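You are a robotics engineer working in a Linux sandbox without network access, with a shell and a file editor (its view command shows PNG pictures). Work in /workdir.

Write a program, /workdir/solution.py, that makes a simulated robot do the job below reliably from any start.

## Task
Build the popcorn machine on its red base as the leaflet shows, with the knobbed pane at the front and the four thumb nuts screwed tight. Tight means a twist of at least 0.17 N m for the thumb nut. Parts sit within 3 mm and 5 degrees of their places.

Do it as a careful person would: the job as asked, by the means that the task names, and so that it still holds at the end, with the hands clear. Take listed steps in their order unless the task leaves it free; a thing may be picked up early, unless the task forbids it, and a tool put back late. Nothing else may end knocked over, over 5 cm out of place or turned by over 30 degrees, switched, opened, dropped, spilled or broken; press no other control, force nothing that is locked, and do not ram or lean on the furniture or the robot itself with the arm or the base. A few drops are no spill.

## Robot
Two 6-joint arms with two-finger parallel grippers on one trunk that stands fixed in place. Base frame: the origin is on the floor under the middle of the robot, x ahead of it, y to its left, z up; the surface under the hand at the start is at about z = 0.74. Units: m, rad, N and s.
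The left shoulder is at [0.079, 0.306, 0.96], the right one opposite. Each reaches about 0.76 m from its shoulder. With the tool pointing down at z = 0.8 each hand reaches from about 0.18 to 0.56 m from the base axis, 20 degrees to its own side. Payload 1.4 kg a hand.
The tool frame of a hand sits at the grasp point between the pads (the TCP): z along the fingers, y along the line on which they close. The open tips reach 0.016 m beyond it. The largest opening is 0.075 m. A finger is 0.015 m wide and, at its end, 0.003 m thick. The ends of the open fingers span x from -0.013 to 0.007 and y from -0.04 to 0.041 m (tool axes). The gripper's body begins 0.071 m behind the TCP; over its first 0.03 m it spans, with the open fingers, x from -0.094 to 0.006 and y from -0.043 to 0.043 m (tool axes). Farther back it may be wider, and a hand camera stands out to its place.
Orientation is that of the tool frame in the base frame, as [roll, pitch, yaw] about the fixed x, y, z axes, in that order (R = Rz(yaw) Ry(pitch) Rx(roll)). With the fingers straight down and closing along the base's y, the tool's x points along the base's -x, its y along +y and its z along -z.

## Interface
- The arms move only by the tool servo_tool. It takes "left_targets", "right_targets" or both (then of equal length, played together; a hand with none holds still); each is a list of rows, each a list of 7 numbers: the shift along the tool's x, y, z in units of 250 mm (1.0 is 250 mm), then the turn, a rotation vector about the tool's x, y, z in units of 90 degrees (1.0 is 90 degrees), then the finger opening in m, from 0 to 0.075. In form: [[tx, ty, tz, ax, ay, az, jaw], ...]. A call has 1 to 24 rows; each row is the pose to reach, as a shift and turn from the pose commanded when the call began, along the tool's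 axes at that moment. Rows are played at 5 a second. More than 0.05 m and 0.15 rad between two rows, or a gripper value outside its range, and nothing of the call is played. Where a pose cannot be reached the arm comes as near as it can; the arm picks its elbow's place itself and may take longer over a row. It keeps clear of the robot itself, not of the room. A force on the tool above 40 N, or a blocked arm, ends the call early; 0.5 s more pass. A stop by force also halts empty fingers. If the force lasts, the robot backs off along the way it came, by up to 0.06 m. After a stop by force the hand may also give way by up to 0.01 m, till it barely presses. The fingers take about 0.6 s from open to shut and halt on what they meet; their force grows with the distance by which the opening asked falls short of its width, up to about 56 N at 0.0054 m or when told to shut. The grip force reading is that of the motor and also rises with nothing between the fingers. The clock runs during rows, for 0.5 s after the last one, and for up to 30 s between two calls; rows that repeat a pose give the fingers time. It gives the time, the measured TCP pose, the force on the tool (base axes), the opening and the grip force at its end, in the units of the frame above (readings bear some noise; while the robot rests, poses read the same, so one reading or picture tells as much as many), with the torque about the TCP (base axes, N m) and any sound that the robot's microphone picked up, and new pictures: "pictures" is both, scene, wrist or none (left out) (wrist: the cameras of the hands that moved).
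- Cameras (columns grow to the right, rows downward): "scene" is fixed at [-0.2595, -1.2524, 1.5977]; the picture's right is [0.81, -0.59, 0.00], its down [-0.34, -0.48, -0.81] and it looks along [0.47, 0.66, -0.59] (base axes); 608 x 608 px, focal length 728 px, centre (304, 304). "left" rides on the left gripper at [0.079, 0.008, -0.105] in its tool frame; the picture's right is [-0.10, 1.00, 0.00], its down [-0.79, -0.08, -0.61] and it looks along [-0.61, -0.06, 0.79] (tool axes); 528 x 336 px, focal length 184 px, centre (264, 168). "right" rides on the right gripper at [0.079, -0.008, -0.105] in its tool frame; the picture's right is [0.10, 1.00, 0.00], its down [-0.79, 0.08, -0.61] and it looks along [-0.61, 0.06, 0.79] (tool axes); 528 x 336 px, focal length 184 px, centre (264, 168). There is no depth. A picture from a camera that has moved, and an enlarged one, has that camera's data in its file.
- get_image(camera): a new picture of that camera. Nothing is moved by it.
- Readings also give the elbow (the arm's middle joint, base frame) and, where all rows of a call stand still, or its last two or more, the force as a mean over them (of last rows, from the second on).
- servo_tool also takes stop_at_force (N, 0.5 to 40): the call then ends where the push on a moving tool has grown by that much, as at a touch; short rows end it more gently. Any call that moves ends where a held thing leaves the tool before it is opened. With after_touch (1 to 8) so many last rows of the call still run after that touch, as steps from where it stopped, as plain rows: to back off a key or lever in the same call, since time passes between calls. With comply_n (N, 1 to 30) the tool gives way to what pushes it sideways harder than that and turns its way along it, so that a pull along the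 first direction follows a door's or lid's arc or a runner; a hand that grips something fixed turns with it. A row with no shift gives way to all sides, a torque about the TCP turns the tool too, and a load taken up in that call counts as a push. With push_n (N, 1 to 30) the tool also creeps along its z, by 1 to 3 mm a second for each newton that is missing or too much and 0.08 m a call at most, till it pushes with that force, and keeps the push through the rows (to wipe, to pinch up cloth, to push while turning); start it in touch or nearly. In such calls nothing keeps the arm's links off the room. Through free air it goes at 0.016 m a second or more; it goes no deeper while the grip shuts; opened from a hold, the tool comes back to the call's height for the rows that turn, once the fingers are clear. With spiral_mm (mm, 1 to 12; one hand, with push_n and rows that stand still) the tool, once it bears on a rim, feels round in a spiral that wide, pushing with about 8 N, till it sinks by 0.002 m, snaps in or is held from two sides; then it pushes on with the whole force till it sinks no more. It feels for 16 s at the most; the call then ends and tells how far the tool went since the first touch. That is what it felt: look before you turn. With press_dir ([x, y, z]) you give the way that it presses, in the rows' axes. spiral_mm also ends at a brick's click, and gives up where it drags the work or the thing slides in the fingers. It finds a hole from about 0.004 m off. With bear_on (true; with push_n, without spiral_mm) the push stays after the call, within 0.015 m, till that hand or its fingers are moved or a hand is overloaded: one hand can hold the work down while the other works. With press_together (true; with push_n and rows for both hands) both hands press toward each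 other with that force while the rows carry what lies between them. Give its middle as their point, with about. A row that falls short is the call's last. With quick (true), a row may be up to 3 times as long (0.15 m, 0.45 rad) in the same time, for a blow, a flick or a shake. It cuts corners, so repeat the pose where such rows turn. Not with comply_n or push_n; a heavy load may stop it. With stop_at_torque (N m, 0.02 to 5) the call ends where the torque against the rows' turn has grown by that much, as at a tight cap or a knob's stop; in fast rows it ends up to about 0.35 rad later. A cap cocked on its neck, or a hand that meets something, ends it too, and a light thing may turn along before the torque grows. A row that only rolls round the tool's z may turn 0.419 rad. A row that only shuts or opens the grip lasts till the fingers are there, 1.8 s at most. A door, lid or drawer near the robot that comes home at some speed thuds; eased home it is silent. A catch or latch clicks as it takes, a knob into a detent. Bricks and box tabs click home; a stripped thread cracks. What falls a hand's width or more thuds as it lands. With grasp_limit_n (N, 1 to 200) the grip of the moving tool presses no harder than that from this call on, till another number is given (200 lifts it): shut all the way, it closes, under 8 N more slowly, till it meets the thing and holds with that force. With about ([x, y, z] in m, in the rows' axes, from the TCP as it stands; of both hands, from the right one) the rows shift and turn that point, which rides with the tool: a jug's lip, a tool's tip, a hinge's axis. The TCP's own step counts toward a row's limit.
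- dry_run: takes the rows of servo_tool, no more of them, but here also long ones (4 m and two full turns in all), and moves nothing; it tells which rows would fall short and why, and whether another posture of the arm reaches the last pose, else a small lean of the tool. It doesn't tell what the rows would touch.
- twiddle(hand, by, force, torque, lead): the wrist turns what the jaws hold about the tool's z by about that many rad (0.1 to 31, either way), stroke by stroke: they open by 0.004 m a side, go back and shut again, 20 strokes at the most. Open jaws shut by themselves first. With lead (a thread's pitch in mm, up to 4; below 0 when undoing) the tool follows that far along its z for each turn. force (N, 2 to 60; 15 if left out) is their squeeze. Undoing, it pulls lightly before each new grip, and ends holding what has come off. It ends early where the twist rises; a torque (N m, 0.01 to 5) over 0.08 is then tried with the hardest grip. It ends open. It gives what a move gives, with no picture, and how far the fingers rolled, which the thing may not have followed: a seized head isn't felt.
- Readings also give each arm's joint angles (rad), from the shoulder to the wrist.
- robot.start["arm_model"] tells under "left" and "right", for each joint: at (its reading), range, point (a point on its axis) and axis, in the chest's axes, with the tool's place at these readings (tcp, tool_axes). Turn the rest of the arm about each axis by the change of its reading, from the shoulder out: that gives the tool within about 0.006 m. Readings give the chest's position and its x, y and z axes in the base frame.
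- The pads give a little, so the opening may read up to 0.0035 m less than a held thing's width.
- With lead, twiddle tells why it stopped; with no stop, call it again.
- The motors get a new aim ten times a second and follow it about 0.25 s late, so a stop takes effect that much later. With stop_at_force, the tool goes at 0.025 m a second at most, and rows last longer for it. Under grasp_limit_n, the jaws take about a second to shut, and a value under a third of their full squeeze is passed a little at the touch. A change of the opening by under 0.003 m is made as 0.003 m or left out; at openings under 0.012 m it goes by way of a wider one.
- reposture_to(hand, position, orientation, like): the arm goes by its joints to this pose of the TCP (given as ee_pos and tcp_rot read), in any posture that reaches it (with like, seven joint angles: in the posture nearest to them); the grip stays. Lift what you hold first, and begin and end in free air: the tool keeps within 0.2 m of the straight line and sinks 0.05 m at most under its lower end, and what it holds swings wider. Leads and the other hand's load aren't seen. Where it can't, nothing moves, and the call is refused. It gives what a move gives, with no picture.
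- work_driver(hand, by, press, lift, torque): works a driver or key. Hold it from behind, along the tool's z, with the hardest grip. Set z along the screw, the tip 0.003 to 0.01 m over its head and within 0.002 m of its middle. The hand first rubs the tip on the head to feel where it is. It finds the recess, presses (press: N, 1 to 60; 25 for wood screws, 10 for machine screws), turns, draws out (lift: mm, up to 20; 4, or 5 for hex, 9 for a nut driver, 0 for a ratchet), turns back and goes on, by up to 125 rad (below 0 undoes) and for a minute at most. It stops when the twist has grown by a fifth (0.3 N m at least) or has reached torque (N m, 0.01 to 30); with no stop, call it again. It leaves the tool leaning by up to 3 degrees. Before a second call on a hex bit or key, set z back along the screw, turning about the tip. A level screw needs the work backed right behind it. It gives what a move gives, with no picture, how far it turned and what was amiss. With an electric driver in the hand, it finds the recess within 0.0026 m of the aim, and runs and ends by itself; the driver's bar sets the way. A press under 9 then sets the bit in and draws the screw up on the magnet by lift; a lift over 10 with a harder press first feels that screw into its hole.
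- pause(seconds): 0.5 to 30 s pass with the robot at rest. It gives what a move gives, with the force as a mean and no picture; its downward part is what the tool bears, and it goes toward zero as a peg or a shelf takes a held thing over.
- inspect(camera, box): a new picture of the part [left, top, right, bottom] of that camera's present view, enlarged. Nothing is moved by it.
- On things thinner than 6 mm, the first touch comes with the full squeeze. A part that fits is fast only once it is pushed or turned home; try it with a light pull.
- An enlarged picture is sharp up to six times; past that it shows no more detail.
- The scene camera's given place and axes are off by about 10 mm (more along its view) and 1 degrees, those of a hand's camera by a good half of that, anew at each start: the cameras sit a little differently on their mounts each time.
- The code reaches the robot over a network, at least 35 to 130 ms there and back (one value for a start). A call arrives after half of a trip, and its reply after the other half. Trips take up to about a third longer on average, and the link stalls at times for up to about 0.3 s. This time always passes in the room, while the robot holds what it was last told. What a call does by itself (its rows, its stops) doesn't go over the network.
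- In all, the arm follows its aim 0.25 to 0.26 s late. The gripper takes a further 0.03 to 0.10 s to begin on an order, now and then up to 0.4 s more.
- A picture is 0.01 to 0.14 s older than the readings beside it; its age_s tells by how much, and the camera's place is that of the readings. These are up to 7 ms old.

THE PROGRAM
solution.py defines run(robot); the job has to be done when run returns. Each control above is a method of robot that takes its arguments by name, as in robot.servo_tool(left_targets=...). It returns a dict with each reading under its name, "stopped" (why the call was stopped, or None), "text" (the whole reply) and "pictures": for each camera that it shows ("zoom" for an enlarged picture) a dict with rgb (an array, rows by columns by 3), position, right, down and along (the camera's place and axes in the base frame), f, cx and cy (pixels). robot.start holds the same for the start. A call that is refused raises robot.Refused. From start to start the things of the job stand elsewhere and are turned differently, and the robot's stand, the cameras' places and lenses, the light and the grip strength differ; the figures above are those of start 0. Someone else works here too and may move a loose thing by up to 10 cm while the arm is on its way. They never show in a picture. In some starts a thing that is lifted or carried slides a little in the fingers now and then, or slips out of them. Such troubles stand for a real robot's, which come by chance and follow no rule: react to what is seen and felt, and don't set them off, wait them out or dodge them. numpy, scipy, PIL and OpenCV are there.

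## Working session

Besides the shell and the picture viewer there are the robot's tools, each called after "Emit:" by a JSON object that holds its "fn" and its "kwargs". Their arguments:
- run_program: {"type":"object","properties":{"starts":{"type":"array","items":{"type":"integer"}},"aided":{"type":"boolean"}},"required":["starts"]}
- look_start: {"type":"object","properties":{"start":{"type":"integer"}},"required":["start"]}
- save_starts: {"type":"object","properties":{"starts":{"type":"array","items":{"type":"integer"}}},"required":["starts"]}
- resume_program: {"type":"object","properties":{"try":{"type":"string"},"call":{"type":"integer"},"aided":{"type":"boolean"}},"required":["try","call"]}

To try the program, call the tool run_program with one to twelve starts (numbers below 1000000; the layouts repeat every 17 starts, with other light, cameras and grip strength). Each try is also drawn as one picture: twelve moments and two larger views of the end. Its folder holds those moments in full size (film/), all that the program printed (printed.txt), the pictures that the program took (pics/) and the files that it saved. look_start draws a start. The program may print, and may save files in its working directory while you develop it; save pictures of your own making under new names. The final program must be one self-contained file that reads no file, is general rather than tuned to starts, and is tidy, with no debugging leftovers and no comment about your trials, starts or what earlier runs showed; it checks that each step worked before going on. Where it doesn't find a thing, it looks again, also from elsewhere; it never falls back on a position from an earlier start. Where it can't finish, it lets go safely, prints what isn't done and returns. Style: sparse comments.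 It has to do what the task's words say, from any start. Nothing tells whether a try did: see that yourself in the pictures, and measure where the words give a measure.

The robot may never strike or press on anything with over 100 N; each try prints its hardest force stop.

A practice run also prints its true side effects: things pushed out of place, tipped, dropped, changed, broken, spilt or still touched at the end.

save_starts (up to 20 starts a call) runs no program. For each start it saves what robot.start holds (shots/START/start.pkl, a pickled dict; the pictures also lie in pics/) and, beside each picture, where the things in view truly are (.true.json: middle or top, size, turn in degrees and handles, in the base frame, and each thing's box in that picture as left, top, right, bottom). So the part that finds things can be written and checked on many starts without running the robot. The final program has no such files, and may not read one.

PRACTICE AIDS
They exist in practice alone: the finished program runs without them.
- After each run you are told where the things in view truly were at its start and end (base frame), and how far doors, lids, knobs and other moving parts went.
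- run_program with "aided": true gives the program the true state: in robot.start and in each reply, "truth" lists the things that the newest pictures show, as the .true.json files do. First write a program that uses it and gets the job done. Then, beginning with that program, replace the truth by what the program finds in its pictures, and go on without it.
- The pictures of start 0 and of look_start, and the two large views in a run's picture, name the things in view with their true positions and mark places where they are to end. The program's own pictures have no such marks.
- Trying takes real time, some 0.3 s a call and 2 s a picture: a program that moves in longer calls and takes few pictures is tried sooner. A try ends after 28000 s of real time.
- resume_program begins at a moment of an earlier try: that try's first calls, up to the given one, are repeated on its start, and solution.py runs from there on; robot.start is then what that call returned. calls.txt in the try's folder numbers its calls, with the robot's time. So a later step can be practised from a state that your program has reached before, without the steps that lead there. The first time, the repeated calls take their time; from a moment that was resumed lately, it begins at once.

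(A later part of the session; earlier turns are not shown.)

```bash
cd /workdir && cat src/40_arm.py src/76_moving.py
```

```text
# ---------------------------------------------------------------- one arm

OPEN = 0.075
STIFFNESS = np.array([80, 80, 80, 10, 10, 10])
DEADBAND = np.array([5.5, 12, 7.5, 6, 6, 7.5]) * 1e-3
GIVE = np.array([0, 0.8, 1.1, 4, 3.5, 0]) * 1e-3
BEND = np.array([0.08, 0.07, 0.09, 0.04, 0.035, 0.03])
SAG = np.array([10, 45, 35, 80, 80, 50]) * 1e-3
LASH = np.array([1.9, 0, 0, 0, 0, 1.1]) * 1e-3
ARM_BALLS = [(1, (0, 0, z), 0.05) for z in (0, .07, .14, .2, .264)]
ARM_BALLS += [(2, (-.06, 0, z), 0.04) for z in (0, .06, .12, .18, .245)] + [(3, (0, 0, .074), 0.048)]


class Arm:
    """Moves one arm by its joints and keeps the difference between read and true angles."""

    def __init__(self, robot, name):
        self.robot, self.name, self.side = robot, name, 1 if name == 'left' else -1
        self.aim, self.bias = None, np.zeros(3)
        self.read(robot.start)
        self.given_mount = inv(self.read_pose) @ self.camera_of(robot.start['pictures'][name])
        self.mount, self.offset, self.give, self.shift = self.given_mount, np.zeros(6), GIVE, np.zeros(3)
        self.aim, self.first, self.in_step = self.q, self.q, False
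        self.sag = np.zeros(6)
        self.jaw, self.held, self.grey = OPEN, None, np.full(3, 95.0)

    @staticmethod
    def camera_of(data):
        return pose(data['position'], Rotation.from_matrix(np.c_[data['right'], data['down'], data['along']]).as_matrix())

    def read(self, reply):
        angles = Rotation.from_euler('xyz', reply[self.name + '_tcp_rot'])
        self.read_pose = pose(reply[self.name + '_ee_pos'], angles.as_matrix())
        self.take(pose(self.bias) @ self.read_pose)
        self.gap, self.torque = reply[self.name + '_finger_gap'], reply[self.name + '_ft_torque']

    def take(self, T):
        self.q = inverse(T, self.side)[0]
        if self.aim is not None:
            lag = self.aim - self.q
            self.q -= LASH * np.tanh(lag / 0.002) + BEND * (lag - lag.clip(-DEADBAND, DEADBAND))

    def error(self, q):
        return self.offset + self.give * weight_torque(q, self.side)

    def pose(self, q=None):
        q = self.q if q is None else q
        return pose(self.shift) @ forward(q + self.error(q), self.side)

    def balls(self, q, jaw):
        """Centres and radii of spheres that fill the arm; the hand's come first."""
        F, hand = frames(q + self.error(q), self.side), hand_balls(jaw, self.side)
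        links = np.stack([apply(F[link], at) for link, at, _ in ARM_BALLS], -2)
        return np.concatenate([apply(F[6], hand[:, :3]), links], -2) + self.shift, np.r_[hand[:, 3], [r for _, _, r in ARM_BALLS]]

    def joints(self, T):
        """The readings at which the tool truly has these poses, and the room left to the limits."""
        q, room = inverse(pose(-self.shift) @ T, self.side)
        q = q - self.error(q)
        return q, np.minimum(room, np.minimum(q - LOW, HIGH - q).min(-1))

    def photo(self, box=None):
        if box is None:
            data = self.robot.get_image(camera=self.name)['pictures'][self.name]
        else:
            data = self.robot.inspect(camera=self.name, box=[float(v) for v in box])['pictures']['zoom']
        T = self.camera_of(data) @ inv(self.given_mount)
        self.bias = (T - self.read_pose)[:3, 3].clip(-0.002, 0.002)
        self.take(T)
        return Picture(data, self)

    def pixels(self, points, q=None):
        """Where points lie in the camera's whole view, and how far ahead of it."""
        lens = self.robot.start['pictures'][self.name]
        local = apply(inv(self.pose(q) @ self.mount), points)
        return lens['f'] * local[..., :2] / np.maximum(local[..., 2:], MM) + (lens['cx'], lens['cy']), local[..., 2]

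    def view_size(self):
        return np.array(self.robot.start['pictures'][self.name]['rgb'].shape[1::-1])

    def close_up(self, points, most=5.0):
        size = self.view_size()
        pixels = self.pixels(points)[0].clip(0, size)
        low, high = pixels.min(0), pixels.max(0)
        span = size * np.clip(((high - low + 16) / size).max(), 1 / most, 1)
        corner = ((low + high - span) / 2).clip(0, size - span)
        return self.photo([*corner, *(corner + span)])

    def resync(self):
        """Give the arm an absolute aim, since its rows are all relative to the last one."""
        q = self.aim.clip(LOW + 0.02, HIGH - 0.02)
        T, s = forward(q, self.side), -self.side
        like = [s * q[0], q[1], 0, q[2], q[3], s * q[4] + PI / 2, s * q[5]]
        try:
            reply = self.robot.reposture_to(hand=self.name, position=T[:3, 3].tolist(), like=[float(a) for a in like],
                                            orientation=Rotation.from_matrix(T[:3, :3]).as_euler('xyz').tolist())
        except self.robot.Refused:
            return
        self.aim, self.in_step = q, not reply['stopped']
        self.read(reply)

    def rows_between(self, first, last):
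        T = forward(np.linspace(first, last, 7), self.side)
        steps = diff(T[1:], T[:-1])
        return 6 * max(norm(steps[:, :3], axis=1).max() / 0.047, norm(steps[:, 3:], axis=1).max() / 0.142)

    def send(self, aims, jaw=None, **options):
        """Play joint aims, a row each; long steps are split. False if the arm did not get through."""
        self.jaw = self.jaw if jaw is None else float(np.clip(jaw, 0, OPEN))
        if not self.in_step:
            self.resync()
        rows = [self.aim]
        for aim in np.clip(aims, LOW + 0.005, HIGH - 0.005):
            rows += list(np.linspace(rows[-1], aim, 2 + int(self.rows_between(rows[-1], aim)))[1:])
        for first in range(1, len(rows), 24):
            batch = np.array(rows[first:first + 24])
            steps = diff(inv(forward(self.aim, self.side)) @ forward(batch, self.side), np.eye(4))
            table = np.c_[steps[:, :3] / 0.25, steps[:, 3:] / (PI / 2), [self.jaw] * len(batch)]
            reply = self.robot.servo_tool(**{self.name + '_targets': table.tolist()}, **options)
            self.aim = batch[-1]
            self.read(reply)
            through = not reply['stopped'] and not any(key.startswith(self.name + ' hand') for key in reply)
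            if not through:
                self.aim, self.in_step = self.q + self.sag, False
            if self.held and self.gap < self.held.kind.least:
                thing, self.held, self.sag = self.held, None, 0 * self.sag
                thing.put(thing.pose())
                thing.dropped = True
                raise Lost(thing)
            if not through:
                return False
        return True

    def glide(self, path, speed=1.0):
        """Follow joint waypoints, easing into and out of each leg."""
        rows, start = [], self.aim
        for goal in np.asarray(path) + self.sag:
            pace = np.r_[0.4, np.ones(int(1.09 * self.rows_between(start, goal) / speed)), 0.4]
            rows += list(start + (np.cumsum(pace) / pace.sum())[:, None] * (goal - start))
            start = goal
        return self.send(rows + rows[-1:])

    def levers(self, q, at):
        """Joint torques for a unit force along each axis, at a point that rides with the tool."""
        J = jacobian(q, self.side)
        return J[..., :3] + np.cross(J[..., 3:], (forward(q, self.side)[..., :3, :3] @ at)[..., None, :])

    def steer(self, poses, force=0 * Z, at=0 * Z, **options):
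        """Follow tool poses, a row each, leading each joint through its friction and bearing on with the force."""
        path, way, mark, aims = self.joints(np.reshape(poses, (-1, 4, 4)))[0], np.zeros(6), self.q, []
        for q, push in zip(path, np.broadcast_to(force, (len(path), 3))):
            moved = abs(q - mark) > 0.001
            way, mark = np.where(moved, np.sign(q - mark), way), np.where(moved, q, mark)
            aims.append(q + self.sag + way * DEADBAND + self.levers(q, at) @ push / STIFFNESS)
        return self.send(aims, **options)

    def line(self, goal, step=0.012, **options):
        far = diff(goal, self.pose())
        return self.steer(between(self.pose(), goal, 2 + int(max(norm(far[:3]), norm(far[3:]) * 0.2) / step)), **options)

    def reach(self, goal, tolerance=0.002, step=0.012):
        """Go straight to a pose in free air, learning how much the arm sags."""
        sag = self.sag
        for attempt in range(3):
            if not self.line(goal, step):
                break
            miss = self.joints(goal)[0] - self.q
            if norm(diff(goal, self.pose())[:3]) > 0.008 and attempt:
                break
            self.sag = (self.sag + miss ** 3 / (miss ** 2 + 0.005 ** 2)).clip(-SAG, SAG)
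            if norm(diff(goal, self.pose()) * (1, 1, 1, 0.2, 0.2, 0.2)) < tolerance:
                return
        if norm(diff(goal, self.pose()) * (1, 1, 1, 0.2, 0.2, 0.2)) > tolerance + 0.004:
            log('  HELD', diff(goal, self.pose()) * 1000, self.sag * 1000, (self.aim - self.q) * 1000, attempt)
            self.sag = sag
            raise Trouble('the %s arm is held back' % self.name)

    def force(self, at=0 * Z):
        """The force that the tool exerts, from how far the soft joints are held back."""
        weight = 1 / (DEADBAND * STIFFNESS)
        return np.linalg.lstsq(self.levers(self.q, at) * weight[:, None], (self.aim - self.q - self.sag) / DEADBAND, rcond=None)[0]

    def grip(self, jaw, rows=4, **options):
        return self.send([self.aim] * rows, jaw, **options)


# ---------------------------------------------------------------- bringing things within reach

TRAIL = 0.19


def ball_gap(first, second):
    return (cdist(first[0], second[0]) - first[1][:, None] - second[1]).min()


@functools.cache
def hand_gaps(kind):
    """Least distance between the hands, for each pair of a left and a right grip on the same thing."""
    left, right = hand_balls(kind.opening, 1), hand_balls(kind.opening, -1)
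    theirs = apply(kind.grips, right[:, :3]).reshape(-1, 3)
    return np.array([((cdist(mine, theirs) - left[:, 3:]).min(0).reshape(-1, len(right)) - right[:, 3]).min(1)
                     for mine in apply(kind.grips, left[:, :3])])


class Moving(Handling):
    """Chooses grips, passes parts from hand to hand and draws heavy things nearer."""

    def take_costs(self, arm, thing, wanted=0.0):
        """For each grip, the cost of taking the thing from where it is."""
        kind = thing.kind
        if isinstance(thing.carrier, Arm):
            apart = norm(diff(kind.grips, inv(thing.local)) * (1, 1, 1, 0.1, 0.1, 0.1), axis=1)
            return np.where((apart == apart.min()) & (arm is thing.carrier), 0, np.inf)
        runs = taking(thing.pose(), kind.grips)
        costs = self.effort(arm, runs) + kind.costs + self.random.uniform(0, self.doubt, len(runs))
        usable = np.isfinite(costs + wanted)
        brushed = [nut for nut in self.named('nut') if not nut.fitted and thing.lies() and self.doubt > 0.3]
        costs[usable] += self.crowding(arm, runs[usable, :3], kind.opening, [thing] * (thing is self.base) + brushed)
        return costs

    def give_costs(self, thing, goals, depth, wanted=0.0):
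        """For each grip, the cost of fitting the thing with the right hand, and the best of the goals."""
        kind = thing.kind
        runs = giving(self.base.pose() @ goals[:, None], kind.grips, depth)
        rough = self.effort(self.right, runs) + kind.costs
        costs = np.full(rough.shape, np.inf)
        best = cheapest(rough + wanted, 600)
        for k in set(best[0]):
            mine = best[1][best[0] == k]
            ghost, jaw = Thing(thing.name, thing.shape, goals[k], self.base), kind.width + 0.01
            costs[k, mine] = rough[k, mine] + np.maximum(self.crowding(self.right, runs[k, mine, :2], jaw, [thing]),
                                                         self.crowding(self.right, runs[k, mine, 2:], jaw, [thing], [ghost]))
        return costs.min(0), goals[costs.argmin(0)]

    def fetch(self, thing, goals, depth, dislike=0.0):
        """Get the thing into the right hand, held so that it can be fitted; gives the goal to use."""
        kind, right = thing.kind, self.right
        for relays in range(3):
            take = self.take_costs(right, thing)
            give, goal = self.give_costs(thing, goals, depth, take + dislike)
            give = give + dislike
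            cost, grips, meetings = (take + give).min(), [(take + give).argmin()], []
            log('direct', thing.name, cost.round(2))
            if cost > 1.6 + relays + self.doubt + 9 * (thing.carrier is self.base):
                ideal, ideal_goal = self.give_costs(thing, goals, depth, dislike)
                ideal = ideal + dislike
                plan = self.plan_passes(thing, take, ideal) if kind.passable else self.plan_relay(thing, ideal)
                if not plan and thing.lies() and kind.fallen is not None:
                    plan = self.plan_relay(thing, np.where((kind.costs > 1) & (kind.grips[:, 2, 2] < -0.45), 0, np.inf), rest=kind.fallen)
                if plan and plan[0] < cost + 0.6:
                    if not kind.passable:
                        self.relay(thing, *plan[1:])
                        continue
                    (cost, grips, meetings), goal = plan, ideal_goal
            if not np.isfinite(cost):
                break
            lift = depth + 0.02 if thing.carrier is self.base else LIFT
            self.pick(self.left if len(meetings) == 1 else right, thing, kind.grips[grips[0]], lift)
            for grip, meeting in zip(grips[1:], meetings):
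                self.hand_over(thing, meeting, kind.grips[grip])
            return goal[grips[-1]]
        raise Trouble('the %s could not be brought within reach' % thing.name)

    def plan_passes(self, thing, take_right, give):
        """Cost, grips and meeting poses for getting a thing to the right hand by way of the left."""
        kind, arms = thing.kind, (self.left, self.right)
        x, y, z, yaw, roll = grid((0.33, 0.42), (-0.02, 0.07), (0.23, 0.3), degrees(0, 340, 20), (-PI / 2, 0, PI / 2))
        meetings = pose(np.c_[x, y, self.table + z], turn(2, yaw) @ turn(0, roll)) @ up(-kind.level / 2)
        points = apply(meetings, thing.shape.hull)
        meetings = meetings[np.min([other.distance(points).min(1) for other in self.things if other is not thing], 0) > 0.035]
        left, right = (np.float32(self.effort(arm, taking(meetings[:, None], kind.grips)[..., (0, 2), :, :])) for arm in arms)
        gaps, take_left, checked = hand_gaps(kind), self.take_costs(self.left, thing), {}
        pairs = np.array([(column[:, None] + right).min(0) for column in left.T]) + kind.costs[:, None]
        pairs = 0.5 * pairs + np.where(gaps > 0.01, (0.006 + 0.02 * self.doubt) / gaps.clip(0.001), np.inf)

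        def meet(i, j):
            for m in cheapest(left[:, i] + right[:, j], 25)[0]:
                angles = [arm.joints(run[:3])[0] for arm, run in zip(arms, taking(meetings[m], kind.grips[[i, j]]))]
                balls = [[arm.balls(q, kind.opening) for q in run] for arm, run in zip(arms, angles)]
                if (min(ball_gap(balls[0][a], balls[1][b]) for a, b in ((2, 2), (2, 1), (1, 2), (2, 0), (0, 2))) > 0.01
                        and min(self.clearance(arm, q, kind.opening, [thing], partner=False).min() for arm, q in zip(arms, angles)) > 0.025):
                    return meetings[m]
            pairs[i, j] = np.inf

        for _ in range(60):
            second_hand = (pairs + take_right).min(1) + 0.5
            total = np.minimum(take_left, second_hand)[:, None] + pairs + give
            i, j = np.unravel_index(total.argmin(), total.shape)
            if not np.isfinite(total[i, j]):
                break
            steps = [(i, (pairs[i] + take_right).argmin())] * int(second_hand[i] < take_left[i]) + [(i, j)]
            checked.update({pair: meet(*pair) for pair in steps if pair not in checked})
            if all(checked[pair] is not None for pair in steps):
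                log('pass', total[i, j].round(2), [(round(gaps[p] * 1000), checked[p][:3, 3] * 1000, kind.grips[p[0]][:3, 3] * 1000, kind.grips[p[0]][:3, 2], kind.grips[p[1]][:3, 3] * 1000, kind.grips[p[1]][:3, 2]) for p in steps])
                return total[i, j], [pair[1] for pair in steps[:-1]] + [i, j], [checked[pair] for pair in steps]
        return None

    def hand_over(self, thing, meeting, grip):
        giver = thing.carrier
        taker = self.other(giver)
        self.travel(giver, giver.joints(meeting @ inv(thing.local))[0])
        giver.reach(meeting @ inv(thing.local), 0.005)
        self.grasp(taker, thing, grip)
        self.let_go(giver)
        self.rest(giver)

    def plan_relay(self, thing, give, keep_off=(), rest=np.eye(4)):
        """Cost, arm, grip and free place for setting a thing down where the right hand can take it well."""
        kind, draw, plans = thing.kind, self.random.uniform, []
        radius = norm(apply(rest, thing.shape.hull)[:, :2], axis=1).max()
        points = np.c_[draw(self.table_edge + radius + 0.01, 0.62, 6000), draw(-0.7, 0.15, 6000), [self.table + 0.01] * 6000]
        room = np.min([other.distance(points) for other in (*self.things, *keep_off) if other is not thing], 0) - radius
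        (free,) = cheapest(np.where(room > 0.014, draw(size=6000), np.inf), 1500)
        spots = upright(points[free] - 0.01 * Z, draw(-PI, PI, len(free))) @ rest
        (seconds,) = cheapest(give + draw(0, 0.15, len(give)), 24)
        onward = (self.effort(self.right, taking(spots[:, None], kind.grips[seconds])[..., 2:, :, :]) + give[seconds]).min(1, initial=np.inf)
        spots, rough = spots[np.isfinite(onward)], (onward + 0.01 / room[free].clip(0, 0.05))[np.isfinite(onward)]
        for arm in (self.right, self.left):
            take = self.take_costs(arm, thing)
            (firsts,) = cheapest(take + draw(0, 0.15, len(take)), 16)
            runs = taking(spots[:, None], kind.grips[firsts])
            costs = self.effort(arm, runs[..., ::2, :, :]) + take[firsts] + rough[:, None]
            for s, k in zip(*cheapest(costs, 60)):
                plans.append((costs[s, k] + self.crowding(arm, runs[s, k:k + 1], kind.opening, [thing])[0], arm, kind.grips[firsts[k]], spots[s]))
        for cost, arm, grip, spot in sorted(plans, key=lambda plan: plan[0])[:30]:
            runs, ghost = taking(spot, kind.grips[seconds]), Thing(thing.name, thing.shape, spot)
            if np.isfinite(cost + (self.effort(self.right, runs) + self.crowding(self.right, runs[:, :3], kind.opening, [thing], [ghost, *keep_off])).min()):
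                log('relay', thing.name, arm.name, cost.round(2), spot[:3, 3] * 1000, grip[:3, 3] * 1000, grip[:3, 2])
                return cost, arm, grip, spot
        return None

    def relay(self, thing, arm, grip, spot):
        self.pick(arm, thing, grip)
        self.set_down(arm, spot)

    def keep_in_reach(self, thing, goal, depth):
        """Move a part early if the frame, once it stands, would bar the way to it."""
        kind, frame = thing.kind, Thing('frame', Shape().block(184, 154, 0, 150), np.eye(4), self.base)
        runs = taking(thing.pose(), kind.grips)
        if min((self.effort(arm, runs) + self.crowding(arm, runs, kind.opening, [thing], [frame])).min() for arm in (self.left, self.right)) > 0.5:
            ways = [*self.lane()[::2], *(pane.pose()[:2, 3] for pane in self.things if pane.kind and pane.kind.passable)]
            ways = [Thing('way', Shape().drum(160, 0, 160, 11), pose((*at, self.table))) for at in ways]
            plan = self.plan_relay(thing, self.give_costs(thing, turned(goal, thing.shape.period), depth)[0], [frame, *ways])
            if plan:
                self.relay(thing, *plan[1:])

    def misplacement(self, T):
        """How far a pose of the base is from those at which the right arm can do all the work; under 1 will do."""
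        offset = T[..., :2, 3] - shoulder(-1)[:2]
        askew = abs(wrap(yaw_of(T) - np.arctan2(offset[..., 1], offset[..., 0])))
        lane = norm(T[..., None, :2, 3] - self.lane(), axis=-1).min(-1, initial=1)
        return np.max([abs(abs(askew - PI / 2) - PI / 4) / 0.2, 0.75 * (askew < PI / 2), abs(norm(offset, axis=-1) - 0.345) / 0.05,
                       (self.table_edge + 0.115 - T[..., 0, 3]) / 0.045, (0.21 - lane) / 0.04], 0)

    def lane(self):
        """Places that the right arm has to pass to take panes that the left cannot reach."""
        points = np.zeros((0, 2))
        for thing in self.things:
            if thing.kind and thing.kind.passable and thing.carrier is None:
                runs = taking(thing.pose(), thing.kind.grips)
                if self.effort(self.left, runs).min() > 1:
                    wrist = apply(runs[self.effort(self.right, runs).argmin(), 0], -TIP)
                    points = np.r_[points, np.linspace(shoulder(-1), wrist, 20)[:, :2]]
        return points

    def plan_drag(self, count=4000, steps=24):
        """A grip on the base, and the poses through which it trails behind the hand."""
        base, arm, draw = self.base, self.right, self.random.uniform
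        riders = [thing for thing in self.things if thing is base or thing.carrier is base]
        take = self.take_costs(arm, base)
        if not np.isfinite(take).any():
            raise Trouble('the base is out of reach')
        chosen = self.random.choice(cheapest(take, 12)[0], count)
        grips = base.kind.grips[chosen]
        hitch = grips[:, :3, 3] * (1, 1, 0)
        length, swing = draw(0.03, 0.45, count), np.linspace(draw(-1.7, 1.7, count), draw(-1.7, 1.7, count), steps).T
        yaw = yaw_of(base.pose()) + np.c_[0 * length, np.cumsum(np.sin(swing), 1) * length[:, None] / steps / TRAIL]
        way = yaw[:, :-1] + np.arctan2(hitch[:, 1], hitch[:, 0])[:, None] + swing
        walked = np.cumsum(np.dstack([np.cos(way), np.sin(way), 0 * way]), 1) * length[:, None, None] / steps
        hand = apply(base.pose(), hitch)[:, None] + np.concatenate([0 * walked[:, :1], walked], 1)
        paths = upright(hand, yaw) @ pose(-hitch)[:, None]
        costs = 1.5 * self.misplacement(paths[:, -1]).clip(0.25) + length + 0.2 * (swing ** 2).mean(1) + 0.5 * take[chosen]
        (best,) = cheapest(costs, 150)
        paths, grips, costs = paths[best], grips[best], costs[best]
        costs += 0.5 * self.effort(arm, paths[:, ::3] @ grips[:, None]) + 20 * (self.table_edge + 0.07 - paths[..., 0, 3].min(1)).clip(0)
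        loose = [thing for thing in self.things if thing.name in ('nut', 'cup', 'stirrer', 'lid') and thing not in riders]
        gaps = {thing: self.footprint_gap(paths, thing) for thing in self.things if thing not in riders}
        for thing, gap in gaps.items():
            costs += 0.25 * (gap < 0.025) if thing in loose else (0.025 - gap[:]).clip(0) * 30 + 3 * (gap < min(0.004, self.footprint_gap(paths[:1, :1], thing)[0] - 0.001))
        (best,) = cheapest(costs, 25)
        runs = paths[best, ::4] @ grips[best, None]
        lead = pose(0.05 * unit((runs[:, -1] - runs[:, -2])[:, :3, 3])) @ runs[:, -1]
        costs = costs[best] + 0.5 * self.crowding(arm, runs, 0.008, riders + loose)
        costs += np.minimum(self.crowding(arm, lead[:, None], 0.008, self.things), 0.6)
        if not np.isfinite(costs).any():
            raise Trouble('no way was found to draw the base nearer')
        k = best[costs.argmin()]
        log('drag plan', costs.min().round(2), paths[k, -1][:3, 3] * 1000, self.misplacement(paths[k, -1]), [(t.name, (g[k] * 1000).round()) for t, g in gaps.items() if g[k] < 0.03])
        return grips[k], paths[k], [thing for thing in loose if gaps[thing][k] < 0.025]

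    def footprint_gap(self, paths, thing):
        """For each path of the base, how near it comes to the thing, seen from above."""
        points = np.unique((thing.points()[::6, :2] / 0.004).round(), axis=0) * 0.004
        local = abs(apply(inv(paths[:, ::2]), np.c_[points, 0 * points[:, 0]])[..., :2]) - (0.098, 0.089)
        return (norm(local.clip(0), axis=-1) + local.max(-1).clip(None, 0)).min((1, 2))

    def drag(self, grip, path):
        """Pinch the wall of a socket, take part of the weight and draw the base along."""
        arm, base, at = self.right, self.base, 0.012 * Z
        self.grasp(arm, base, grip)
        tools = up(0.002) @ path @ inv(path[0]) @ arm.pose()
        along = np.r_[0, np.cumsum(norm(np.diff(tools[:, :3, 3], axis=0), axis=1))]
        pull, done = np.zeros(3), 0
        for stroke in range(int(along[-1] / 0.015) + 8):
            done += norm(tools[done:done + 12, :2, 3] - arm.pose()[:2, 3], axis=1).argmin()
            twist = diff(arm.pose(), tools[done])[5]
            log('drag', done, pull, (diff(arm.pose(), tools[done]) * 1000), arm.gap)
            if along[-1] - along[done] < 0.004 or abs(twist) > 0.2 or arm.gap < 0.004:
                break
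            pull = arm.force(at) * (1, 1, 0)
            pull = pull * min(1, 17 / (norm(pull) + 1e-6)) + Z * min(4 + 3 * stroke, 9)
            ahead = np.searchsorted(along, along[done] + 0.022).clip(0, len(along) - 1)
            if not arm.steer(between(tools[done], tools[ahead], 5), pull, at):
                break
        arm.steer([arm.pose()] * 4, pull * np.linspace(0.75, 0, 4)[:, None], at)
        T = base.pose()
        self.let_go(arm)
        base.put(upright((*T[:2, 3], path[0, 2, 3]), yaw_of(T)))

    def bring_base(self):
        for _ in range(6):
            if self.misplacement(self.base.pose()) < 1:
                return
            grip, path, in_the_way = self.plan_drag()
            for thing in in_the_way:
                plan = self.plan_relay(thing, thing.kind.costs, [Thing('way', Shape().block(230, 210, -50, 0), T) for T in path[::4]])
                if plan:
                    self.relay(thing, *plan[1:])
            self.drag(grip, path)
            self.view(self.right, self.base, self.base.points(), 0.26)
            if not self.look(self.right, self.base, 4 * NUDGED):
                raise Lost(self.base)
            log('base', self.base.pose()[:3, 3] * 1000, self.misplacement(self.base.pose()), diff(self.base.pose(), path[-1]) * 1000)
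        raise Trouble('the base could not be drawn nearer')
```

```bash
cd /workdir && cat dev/w.sh; cat dev/sum.sh; cat dev/w_mix.py; sed -n 1,200p dev/harness.py
```

```text
#!/bin/bash
# dev/w.sh RUNDIR from to : log lines between two calls
awk -v a=$2 -v b=$3 '{n=substr($1,2,length($1)-2)+0; if(substr($1,1,1)=="[" && n>=a && n<=b) print}' /workdir/runs/$1*/log.txt | cut -c1-${4:-150}
#!/bin/bash
# dev/sum.sh RUN : troubles of each start, deduplicated
python - "$1" <<'P'
import sys,glob,re,collections
for d in sorted(glob.glob('/workdir/runs/%s_start*'%sys.argv[1]),key=lambda d:int(d.split('start')[-1])):
    step='learn';out=collections.OrderedDict();end=''
    try: L=open(d+'/log.txt').read().split('\n')
    except OSError: continue
    for l in L:
        m=re.match(r"\[(\d+)\] STEP (\d+) \('([a-z ]+)",l)
        if m: step=m[2]+' '+m[3]
        m=re.match(r'\[(\d+)\] (TROUBLE|GAVE UP|Traceback)(.*)',l)
        if m:
            t=m[3].replace('install>','').replace('persist>','').replace(' the ',' ').replace('route>route>','')
            out.setdefault((step,'GAVE UP' if m[2]=='GAVE UP' else t[:100]),[]).append(m[1])
        if ' END ' in l: end=l
    print('==',d.split('start')[-1],end or 'at '+step)
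    for (s,t),c in out.items(): print('  ',s,'@'+c[0],'x%d'%len(c)*(len(c)>1),t)
P

START=int(os.getcwd().split('start')[-1])
def check(job,robot,tag):
    try:
        tr=scene(robot,'after_%s'%tag)
        b=[t for t in tr if 'machine base' in t['name']]
        if not b: return
        B=upright(np.array(b[0]['centre']),np.radians(b[0]['yaw']))
        log('TRUTH',tag,[(TN.get(t['name'],t['name']),(apply(inv(B),np.array(t['centre']))*1000+(0,-3,2)).round().tolist(),t.get('tilt')) for t in tr if t is not b[0] and norm(np.array(t['centre'][:2])-B[:2,3])<.13 and t['centre'][2]>.79])
    except Exception: log(traceback.format_exc())
def clock(robot): return 'wall %.0f cpu %.0f sim %.0f'%(time.time()-T0,time.process_time(),robot.last['time'])
SETS={};DROP={};NOW=[0];_pick=Job.pick
def pick(s,arm,thing,*a):
    _pick(s,arm,thing,*a)
    if DROP.pop((START,NOW[0]),0):
        log('TEST DROP');arm.line(up(.03)@arm.pose());arm.grip(.05);arm.line(up(.12)@arm.pose());thing.local=inv(arm.pose())@up(-.12)@thing.pose();arm.grip(0,6)
Job.pick=pick
def body(job,robot):
    log('START',time.strftime('%X'))
    if not job.things: job.learn();save(job,'learn')
    order=MODES.get(START,range(20))
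    for k,step in enumerate(job.steps()):
        if k==5: save(job,'drag')
        if k>max(order): break
        if k not in order: continue
        NOW[0]=k;log('STEP',k,step[:1],clock(robot));globals().update(SETS.get((START,k),{}))
        try: job.step(*step)
        except Trouble as t:
            log('GAVE UP',k,t);job.withdraw()
            if step[0] in('post','roof'): break
            if step[0]=='nut':
                for n in job.named('nut'): n.fitted=n.fitted or n.carrier is job.base
        save(job,'%d'%k);check(job,robot,k)
    job.withdraw();log('END',clock(robot))
run=guarded(None,body)


# ================================================================ development harness (not part of the program)
import pickle,os,time,sys,traceback
np.set_printoptions(precision=1,suppress=True,linewidth=220)
_log=open('log.txt','w',buffering=1)
def log(*a): print('[%d]'%Spy.n,*a,file=_log)
T0=time.time()
class Spy:
    n=0
    def __init__(s,r): s.r=r;s.start=r.start;s.Refused=r.Refused;s.last=r.start
    def __getattr__(s,name):
        def call(**kw):
            Spy.n+=1
            if time.time()-T0>LIMIT*60: raise TimeoutError('wall limit')
            try: out=getattr(s.r,name)(**kw)
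            except s.Refused as e: log('REFUSED',name,e);raise
            odd={k:v for k,v in out.items() if v is not None and not k.startswith(('left_','right_','chest')) and 'joints allow' not in k and 'it has an f' not in k+str(v) and k not in('text','time','pictures','truth') and k not in('camera','stops so far','taken') and not k.startswith('stopped in')}
            if odd: log('  !',name,str(odd)[:300])
            if 'right_ee_pos' in out: s.last=out
            return out
        return call
os.makedirs('fits',exist_ok=True);FITS=dict(on=True,k=0)
def seen(views,T,prior,score):
    import types;thing=types.SimpleNamespace(name=next((n for n,k in KINDS.items() if k.shape is views[0][0]),'frame')+'/'+views[0][1].arm.name[0])
    FITS['k']+=1;name='%04d_%d'%(Spy.n,FITS['k']);ims=[]
    log('   fit',name,thing.name,'%.2f'%score,'%.2f'%colour_match(views[0],T),diff(T,prior)*1000)
    if not FITS['on']: return
    for shape,p,screens in views:
        im=p.rgb.copy()
        for u,v in edge_points(shape,T,p,screens,6)[1]: cv2.circle(im,(int(u*16),int(v*16)),9,(0,255,255),-1,cv2.LINE_AA,4)
        ims.append(im[::-1,::-1,::-1])
    cv2.imwrite('fits/%s.jpg'%name,np.hstack(ims))
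    pickle.dump((thing.name,T,prior,score,[(p.rgb,p.f,p.centre,p.T,p.tool,p.jaw,p.arm.grey,[(s.solids,s.opaque,T,g) for s,T,g in sc]) for _,p,sc in views]),open('fits/%s.pkl'%name,'wb'))
def save(job,tag):
    def ref(c): return None if c is None else ('arm',c.name) if isinstance(c,Arm) else ('thing',job.things.index(c))
    things=[dict({k:v for k,v in vars(t).items() if k not in('shape','kind','carrier')},carrier=ref(t.carrier),shape=None if t.kind else vars(t.shape)) for t in job.things]
    arms={a.name:dict({k:v for k,v in vars(a).items() if k not in('robot','held')},held=ref(a.held)) for a in(job.left,job.right)}
    rest={k:v for k,v in vars(job).items() if k not in('things','left','right','body','base','robot','mates')}
    pickle.dump((Spy.n,things,arms,rest,job.left.robot.start),open('cp_%s.pkl'%tag,'wb'));log('CHECKPOINT',tag,'time %.0f'%job.left.robot.last['time'])
def restore(cls,robot,path):
    n,things,arms,rest,start=pickle.load(open(path,'rb'));Spy.n=n;robot.start=start;job=cls(robot);vars(job).update(rest)
    for d in things:
        t=Thing(d['name'],None,None);vars(t).update(d);job.things.append(t)
        if d['shape'] is None: t.kind=KINDS[t.name];t.shape=t.kind.shape
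        else: t.kind=None;t.shape=Shape();vars(t.shape).update(d['shape'])
    def deref(c): return c and(getattr(job,c[1]) if c[0]=='arm' else job.things[c[1]])
    for t in job.things: t.carrier=deref(t.carrier)
    for k,d in arms.items(): a=getattr(job,k);vars(a).update(d);a.held=deref(a.held)
    job.base=job.named('base')[0];return job
TN={'popcorn machine base':'base','steel pan':'pan','heater ring':'heater','popping pot':'pot','brass stirrer':'stirrer','popping pot lid':'lid','corner post':'post','serving pane':'knobbed pane','machine roof':'roof','popcorn sign':'sign','kernel cup':'cup','thumb nut':'nut'}
def truth(robot,cameras=('scene',),raw=False):
    out=[]
    for c in cameras: out+=robot.get_image(camera=c).get('truth') or []
    if raw: log(out)
    return out
def shot(name,*pics): cv2.imwrite(name+'.png',np.hstack([p.rgb[::-1,::-1,::-1] for p in pics]))
def guarded(path,body):
    def run(robot):
        robot=Spy(robot);job=restore(Job,robot,'/workdir/runs/'+path) if path else Job(robot)
        try: body(job,robot)
        except Exception: log(traceback.format_exc())
    return run
def scene(robot,name):
    r=robot.get_image(camera='scene');cv2.imwrite('%s.jpg'%name,r['pictures']['scene']['rgb'][...,::-1]);return r.get('truth') or []
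def where_from(job):
    tb=traceback.extract_tb(sys.exc_info()[2]);scene(job.left.robot,'trouble_%04d'%Spy.n);save(job,'trouble_%04d'%Spy.n)
    return '>'.join(f.name for f in tb)+':%d'%tb[-1].lineno
def probe(job,stud):
    try:
        job.sight(job.right.held);log('  PROBE',diff(job.where(),stud.local)[:3]*1000,(stud.local-stud.goal)[:3,3]*1000)
    except Trouble as t: log('  PROBE',t)

_rec=open('sends.pkl','wb');_send=Arm.send
def send(s,aims,jaw=None,**o):
    a0,q0=s.aim,s.q
    try: return _send(s,aims,jaw,**o)
    finally:
        f=sys._getframe(1);pickle.dump((Spy.n,s.side,[x.f_code.co_name for x in(f,f.f_back,f.f_back.f_back)],a0,q0,np.float32(aims),s.q,s.sag,s.held and s.held.name,s.in_step),_rec);_rec.flush()
Arm.send=send
```

```bash
cd /workdir && dev/sum.sh 033 2>&1 | cut -c1-170 | head -150
```

```text
== 0 [1778] END wall 6777 cpu 398 sim 3098
   1 heater @212   heater did not go in seat:2112
   14 nut @1087   nut missed its stud start_nut:2031
   14 nut @1122   nut could not be held over its place start_nut>hover:1882
   17 nut @1546   nut is not where it was fetch>pick>pick>grasp:1484
== 2 [1409] END wall 5687 cpu 351 sim 2717
   7 post @421   right arm is held back fetch>pick>pick>reach:793
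   15 nut @919   nut is not where it was fetch>pick>pick>reach>line>steer>send>send:746
== 5 [1735] END wall 6268 cpu 430 sim 3082
   6 post @446   post is not where it was fetch>relay>pick>grip>send>send:746
   6 post @524   post was not found again refind:2200
   11 wide pane @861 x2  left arm is held back fetch>pick>pick>grasp>reach:793
== 7 [1640] END wall 6167 cpu 384 sim 3008
   0 pan @93   pan is not where it was fetch>pick>pick>grasp:1484
   4 lid @342   right arm is held back keep_in_reach>relay>pick>pick>reach:793
   9 narrow pane @646   right arm is held back fetch>pick>pick>grasp>reach:793
   9 narrow pane @658   right arm is held back fetch>pick>pick>reach:793
   9 narrow pane @668   narrow pane is not where it was seat>approach>sight:1858
   10 narrow pane @722   left arm is held back fetch>pick>pick>grasp>reach:793
   11 wide pane @801   wide pane is not where it was fetch>pick>pick>grasp:1475
== 12 [3153] END wall 9118 cpu 768 sim 5115
   5 post @389   right arm is held back fetch>pick>pick>reach:793
   7 post @507   post is not where it was fetch>relay>set_down>travel>glide>send>send:746
   9 narrow pane @759 x8  narrow pane did not go in seat:2112
   9 narrow pane @1336  GAVE UP
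   9 narrow pane @1343 x2  right arm is held back put_back>set_down>reach:793
   10 narrow pane @1359   narrow pane is not where it was fetch>pick>pick>grasp:1475
   10 narrow pane @1437 x7  narrow pane was not found again refind:2200
   10 narrow pane @1877  GAVE UP
   12 knobbed pane @2022   left arm is held back fetch>hand_over>grasp>reach:793
   14 nut @2187   nut is not where it was start_nut>approach>travel>glide>send>send:746
   16 nut @2485   nut is not where it was fetch>pick>pick>reach>line>steer>send>send:746
   16 nut @2591   nut could not be held over its place start_nut>hover:1882
   16 nut @2692   nut missed its stud start_nut:2031
   16 nut @2762 x4  nut is not where it was tighten>pinch:2045
   16 nut @2823   nut is not where it was fetch>relay>set_down>travel>glide>send>send:746
   16 nut @2915  GAVE UP
== 14 at 16 nut
   11 wide pane @710   left arm was stopped on its way fetch>hand_over>rest>travel:926
   13 roof @828   roof is not where it was fetch>pick>pick>grasp:1484
   16 nut @1706 x2  nut did not come tight tighten:2088
   16 nut @2598   (most recent call last):
== 15 at 19 sign
   7 post @412   right arm is held back fetch>pick>pick>reach:793
   11 wide pane @745 x4  wide pane did not go in seat:2112
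   11 wide pane @1222   wide pane is not where it was sits>sight:1858
   11 wide pane @1302 x3  wide pane was not found again refind:2200
   11 wide pane @1452  GAVE UP
   17 nut @2099   nut missed its stud start_nut:2031
   17 nut @2110 x3  right arm is held back start_nut>approach>hover>reach:793
   17 nut @2144   nut is not where it was start_nut>approach>travel>glide>send>send:746
   17 nut @2223 x3  nut could not be brought within reach fetch:1610
   17 nut @2225  GAVE UP
   18 cup @2237 x2  right arm is held back fetch>pick>pick>grasp>reach:793
   18 cup @2274 x3  base is not where it was seat>approach>hover>sight:1858
   18 cup @2450   cup did not go in seat:2112
   18 cup @2461 x2  right arm is held back seat>approach>hover>reach:793
   18 cup @2471  GAVE UP
   19 sign @2539 x3  base is not where it was seat>approach>hover>sight:1858
   19 sign @2554   sign is not where it was seat>approach>sight:1858
   19 sign @2585 x2  base is not where it was seat>approach>sight:1858
   19 sign @2629   (most recent call last):
== 16 [1962] END wall 6602 cpu 439 sim 3449
   1 heater @317 x2  base could not be drawn nearer bring_base:1792
   11 wide pane @1047   right arm is held back fetch>pick>pick>reach:793
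   13 roof @1247   roof could not be held over its place seat>hover:1882
```

```bash
cd /workdir && dev/w.sh 033_start0 1045 1160 130 | grep -v "fit \|view\|leans"
```

```text
[1047]    sight [-0.1  0.2 -0.1  1.2  1.2 -1.5] [ -0.1  -0.1  -0.  -10.8   6.5   1.2] [ 2.1  2.4  1.7 -0.8  0.1 -1.3]
[1047] hover [-1.   0.3  3.1 13.4 -5.6 -0. ]
[1052]    sight [-0.5 -1.   0.1  0.3 -0.3 -0.7] [ 0.8  0.8 -0.6  4.2 -5.8 -0.4] [ 2.9  3.9  1.7 -1.4  0.2  1.3]
[1052] hover [-2.1 -0.6 -2.  -0.7  9.2 -0. ]
[1057]    sight [-0.2 -0.1 -0.5 -0.1  0.1 -0.1] [-0.1  0.   0.   1.3 -0.  -1.7] [ 3.1  4.   2.1 -1.3  0.   1.6]
[1057] hover [ 0.3 -0.8  0.6 -2.6  2.3  0. ]
[1058]   settle 3 0.9 [ 0.2 -0.4 -0.9 -0.   2.4  0.9] [ 0.3 -0.4 -0.7]
[1059]   settle 4 1.0 [ 0.7  0.2 -1.1  2.9  5.3 -7.4] [-0.9 -0.3 -0.9]
[1060]   settle 5 1.3 [ 0.4  0.1 -1.3  2.8  2.  -2.4] [-0.5 -0.3 -1.4]
[1061]   settle 6 0.7 [ 0.3  1.  -0.8 -1.2  3.7  1.2] [-0.  -0.4 -2.8]
[1062]   settle 7 0.9 [-0.8  0.1 -1.  -1.1 10.3 -5.5] [-0.3 -0.7 -1.9]
[1069]    sight [-0.2  0.8  0.1  0.6  0.2 -0.5] [-0.5 -0.6  0.4 -4.1  3.7  1.1] [-0.1  0.3 -1.   0.1 -0.2 -0. ]
[1069] hover [ 0.4 -1.2  2.6  1.4 -4.6 -0. ]
[1074]    sight [ 1.1 -0.   0.5 -3.  -1.9  0.8] [ -1.2  -1.4   0.8 -14.6  13.2  -1.1] [ 2.3  2.2  0.5 -0.1  4.9 -5.4]
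[1074] hover [  4.7   2.8   0.5   9.  -19.9   0. ]
[1079]    sight [-0.2  2.  -0.6  2.6  0.9  0.5] [ 0.9  0.9 -0.5 10.5 -8.8 -0. ] [ 2.7  1.7  2.1 -0.9 -0.1 -0.7]
[1079] hover [-0.2 -0.7 -1.3 -5.4  1.   0. ]
[1080]   settle 3 -1.8 [ 0.1 -0.1  1.7  0.7  8.4 -1.7] [ 0.5 -0.4 -1.7]
[1081]   settle 4 -1.9 [-0.5  0.7  1.8  2.7  6.6 -3.5] [-0.3 -0.3 -2.4]
[1082]   settle 5 -1.8 [ 0.2  1.4  1.7  1.9 11.5 -3.3] [-0.5 -0.5 -2.4]
[1083]   settle 6 -1.9 [-0.4  3.   1.7  6.4 11.5 -6.1] [-0.4 -0.2 -2.8]
[1084]   settle 7 -2.0 [-0.9  2.   1.9  0.8  9.  -4.1] [ 0.6 -0.5 -3.8]
[1087] CHECKPOINT trouble_1087 time 1678
[1087] TROUBLE the nut missed its stud persist>install>start_nut:2031
[1088] strokes [ 3  2  0  0 19 20 21  3]
[1088] direct nut 0.8
[1100]    sight [-0.3 -1.2  0.4 -0.1  0.5 -0.6] [ 0.2  0.3 -0.3  0.7 -1.1 -0. ] [ 2.3  2.3  0.9 -0.5 -0.6 -0.7]
[1100] hover [-1.3 -2.2  1.5 -6.7  3.5 -0. ]
[1105]    sight [-0.2 -1.  -0.4  0.2 -0.1 -0.5] [ 0.3  0.5 -0.4  5.1 -1.9  0.9] [ 2.8  3.7  1.3 -0.9 -0.6  1.7]
[1105] hover [-1.6 -1.6 -0.6 -5.   1.6 -0. ]
[1110]    sight [ 0.7  0.6  0.3 -0.5 -1.   0.8] [-0.5 -0.9  0.6 -6.   5.2 -1.2] [ 0.4  0.3 -1.   0.  -0.7 -0. ]
[1110] hover [  5.9   2.6   0.4   0.7 -13.8  -0. ]
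[1115]    sight [ 0.8  1.  -0.3  0.3  0.2  0.6] [-0.2 -0.1  0.1 -5.8  1.1  2. ] [-2.4 -1.1 -1.5 -0.9  0.1  0.1]
[1115] hover [ 5.1  2.8 -0.4 11.1 -6.  -0. ]
[1121]    sight [-1.2  0.6  0.1  0.4  0.5 -0.7] [-0.   0.   0.   4.6 -0.4 -0.1] [ 2.3  1.1  1.7 -1.3 -0.9 -1.6]
[1121] hover [-5.2 -0.1 -0.5  1.3  4.   0. ]
[1122] CHECKPOINT trouble_1122 time 1710
[1122] TROUBLE the nut could not be held over its place persist>install>start_nut>hover:1882
[1123] strokes [ 3  2  0  0 19 20 21  3]
[1123] direct nut 0.8
[1134]    sight [-0.1 -1.9  0.5 -0.7  0.3 -0.4] [-0.6 -0.4  0.1 -6.8  9.   0.4] [ 1.   2.4 -0.1 -0.8  1.7 -2.9]
[1134] hover [ -0.9  -2.7  -2.1  -3.  -16.3  -0. ]
[1139]    sight [-0.5  0.  -0.5  0.2  0.1 -0.4] [ 0.5  0.2  0.1  4.3 -7.6 -1.7] [ 1.5  3.3  0.9 -1.1 -0.2 -0.1]
[1139] hover [-0.5 -0.1 -0.1  2.1  5.7 -0. ]
[1140]   settle 3 -0.3 [-1.6 -0.4  0.2  3.4  6.4  2.5] [ 0.6 -0.1 -3.3]
[1141]   settle 4 1.5 [ 1.6  1.  -1.6  0.7 -7.   4.2] [ 0.  -0.2 -1.8]
[1145]    sight [ 0.  -0.3 -0.1  0.1 -0.5  0. ] [ 0.8  1.1 -0.9  4.9 -3.7  1.7] [ 1.5  3.9  1.2 -1.  -0.4  0.9]
[1145]   PROBE [-0.6  0.2  6.7] [ 1.9  1.2 -0.4]
[1149]   nut turned [-0.9 -0.2  5.7] [-0.01, -0.07, 0.09]
[1158]   stroke 0 19 0.1 24.5 [ 0.8  2.6 -0.9  7.7  1.9 13.2]
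```

```bash
cd /workdir && grep -h "PROBE" runs/033*/log.txt | cut -c1-90; for s in 0 2 5 7 12 14 15 16; do echo -n "$s: "; awk '/STEP/{n=($0~/nut/)} n&&/settle/{printf "%s/%s ",$3,$4} n&&/PROBE/{printf "| "}' runs/033_start$s/log.txt; echo; done
```

```text
[1145]   PROBE [-0.6  0.2  6.7] [ 1.9  1.2 -0.4]
[1283]   PROBE [-1.2 -0.6  6.3] [ 1.8  2.6 -0.1]
[1426]   PROBE [ 0.  -0.6  7.2] [0.1 0.4 0. ]
[1596]   PROBE [-0.5 -0.6  7. ] [-0.   0.5 -0.1]
[2236]   PROBE [-0.2 -0.   7. ] [-2.3  0.5 -0.3]
[2363]   PROBE [-0.3  0.7  7.2] [-1.3  1.1  0.1]
[2750]   PROBE [-16.3   5.4  -0.7] [ 0.6  0.  -0. ]
[2871]   PROBE [ 2.  -0.3  8.7] [ 0.8  0.1 -0. ]
[2952]   PROBE [0.2 0.3 7.2] [-1.1  0.6  0.4]
[942]   PROBE [-0.6  0.5  6.9] [ 0.3 -0.8 -0.3]
[1102]   PROBE [-0.4  0.4  7. ] [-0.8  1.2 -0.6]
[1270]   PROBE [2.2 0.9 9.2] [-2.  -0.   0.2]
[1619]   PROBE [ 0.1 -0.   6.9] [-1.1 -0.2 -0.5]
[1758]   PROBE [-0.1 -0.6  6.7] [-0.9  1.9 -0.5]
[1877]   PROBE [0.4 0.4 8.6] [-1.2  0.7 -0. ]
[1311]   PROBE [0.  1.3 7. ] [-0.8 -0.6 -0.2]
[1460]   PROBE [-0.9 -0.   7.2] [0.2 0.7 0.3]
[1603]   PROBE [0.1 0.3 6.9] [-0.4 -0.8 -1.2]
[1766]   PROBE [-0.7  0.1  6.9] [-1.   0.  -0.3]
[808]   PROBE [-0.4  0.1  6.8] [ 0.5 -0.8 -0.5]
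[954]   PROBE [-0.4  0.   6.8] [ 0.3  0.1 -0.3]
[1098]   PROBE [ 0.2 -0.6  6.8] [-0.7 -0.2 -0.7]
[1226]   PROBE [-0.1 -0.2  6.8] [-0.7  0.3 -0.2]
[1138]   PROBE [1.  1.1 8.3] [ 1.1 -0.5 -0.6]
[1276]   PROBE [0.1 0.7 6.9] [ 1.  -0.7 -0.6]
[1404]   PROBE [-0.3 -0.4  6.9] [ 0.5 -1.1 -0.6]
[1545]   PROBE [-0.3 -0.2  6.9] [ 0.2 -0.2 -0.2]
[1062]   PROBE [-0.2  0.2  7.5] [ 0.3 -1.7 -0.7]
[1198]   PROBE [-0.1  2.5  8.1] [-1.2 -1.9 -1.6]
[1331]   PROBE [-0.4 -0.1  7. ] [-0.7 -0.7  0.1]
[1466]   PROBE [ 0.1 -0.2  6.7] [-0.8 -0.1 -0. ]
0: 3/-1.7 4/-1.7 5/0.3 6/0.4 7/0.4 3/-1.3 4/1.2 5/1.4 6/1.1 7/1.1 3/0.9 4/1.0 5/1.3 6/0.7 7/0.9 3/-1.8 4/-1.9 5/-1.8 6/-1.9 7/-2.0 3/-0.3 4/1.5 | 3/2.8 | 3/1.8 | 3/0.2 4/2.0 | 
2: 3/2.2 | 3/2.3 | 3/2.6 | 3/2.4 | 
5: 3/-0.1 4/-0.4 5/-0.6 6/-0.1 7/-0.4 3/0.2 4/0.6 5/0.6 6/0.7 7/0.3 3/2.3 | 3/0.1 4/2.1 | 3/2.2 | 3/2.5 | 
7: 3/1.8 | 3/0.3 4/2.7 | 3/0.5 4/2.7 | 3/2.5 | 
12: 3/2.4 | 3/1.5 | 3/-2.2 4/-2.0 5/-2.3 6/-2.2 7/-2.4 3/-1.3 4/-1.2 5/-1.3 6/-1.0 7/-1.1 3/-2.0 4/-2.0 5/-1.8 6/-2.2 7/-2.3 3/-3.5 4/-2.7 5/-2.7 6/-2.8 7/-2.8 3/-3.3 4/-3.0 5/-3.1 6/-3.1 7/-2.7 3/-2.4 4/-2.0 5/-1.8 6/-2.1 7/-2.0 3/-4.1 4/-3.6 5/-3.5 6/-3.8 7/-3.8 3/-2.5 4/-2.6 5/-2.3 6/-2.6 7/-2.5 3/-3.1 4/-2.9 5/4.7 | 3/0.5 4/1.9 | 3/1.5 4/1.8 | 
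14: 3/2.2 | 3/1.8 | 3/1.7 | 
15: 3/1.7 | 3/2.2 | 3/2.1 | 3/0.9 4/1.0 5/0.8 6/0.8 7/1.0 3/0.3 4/-0.2 5/-0.5 6/-0.4 7/-0.9 3/-0.8 4/-0.6 5/-0.5 6/-0.3 7/-0.4 3/-1.4 4/-1.3 5/-1.1 6/-1.2 7/-1.3 
16: 3/2.5 | 3/1.9 | 3/1.2 4/2.1 | 3/2.0 | 
```

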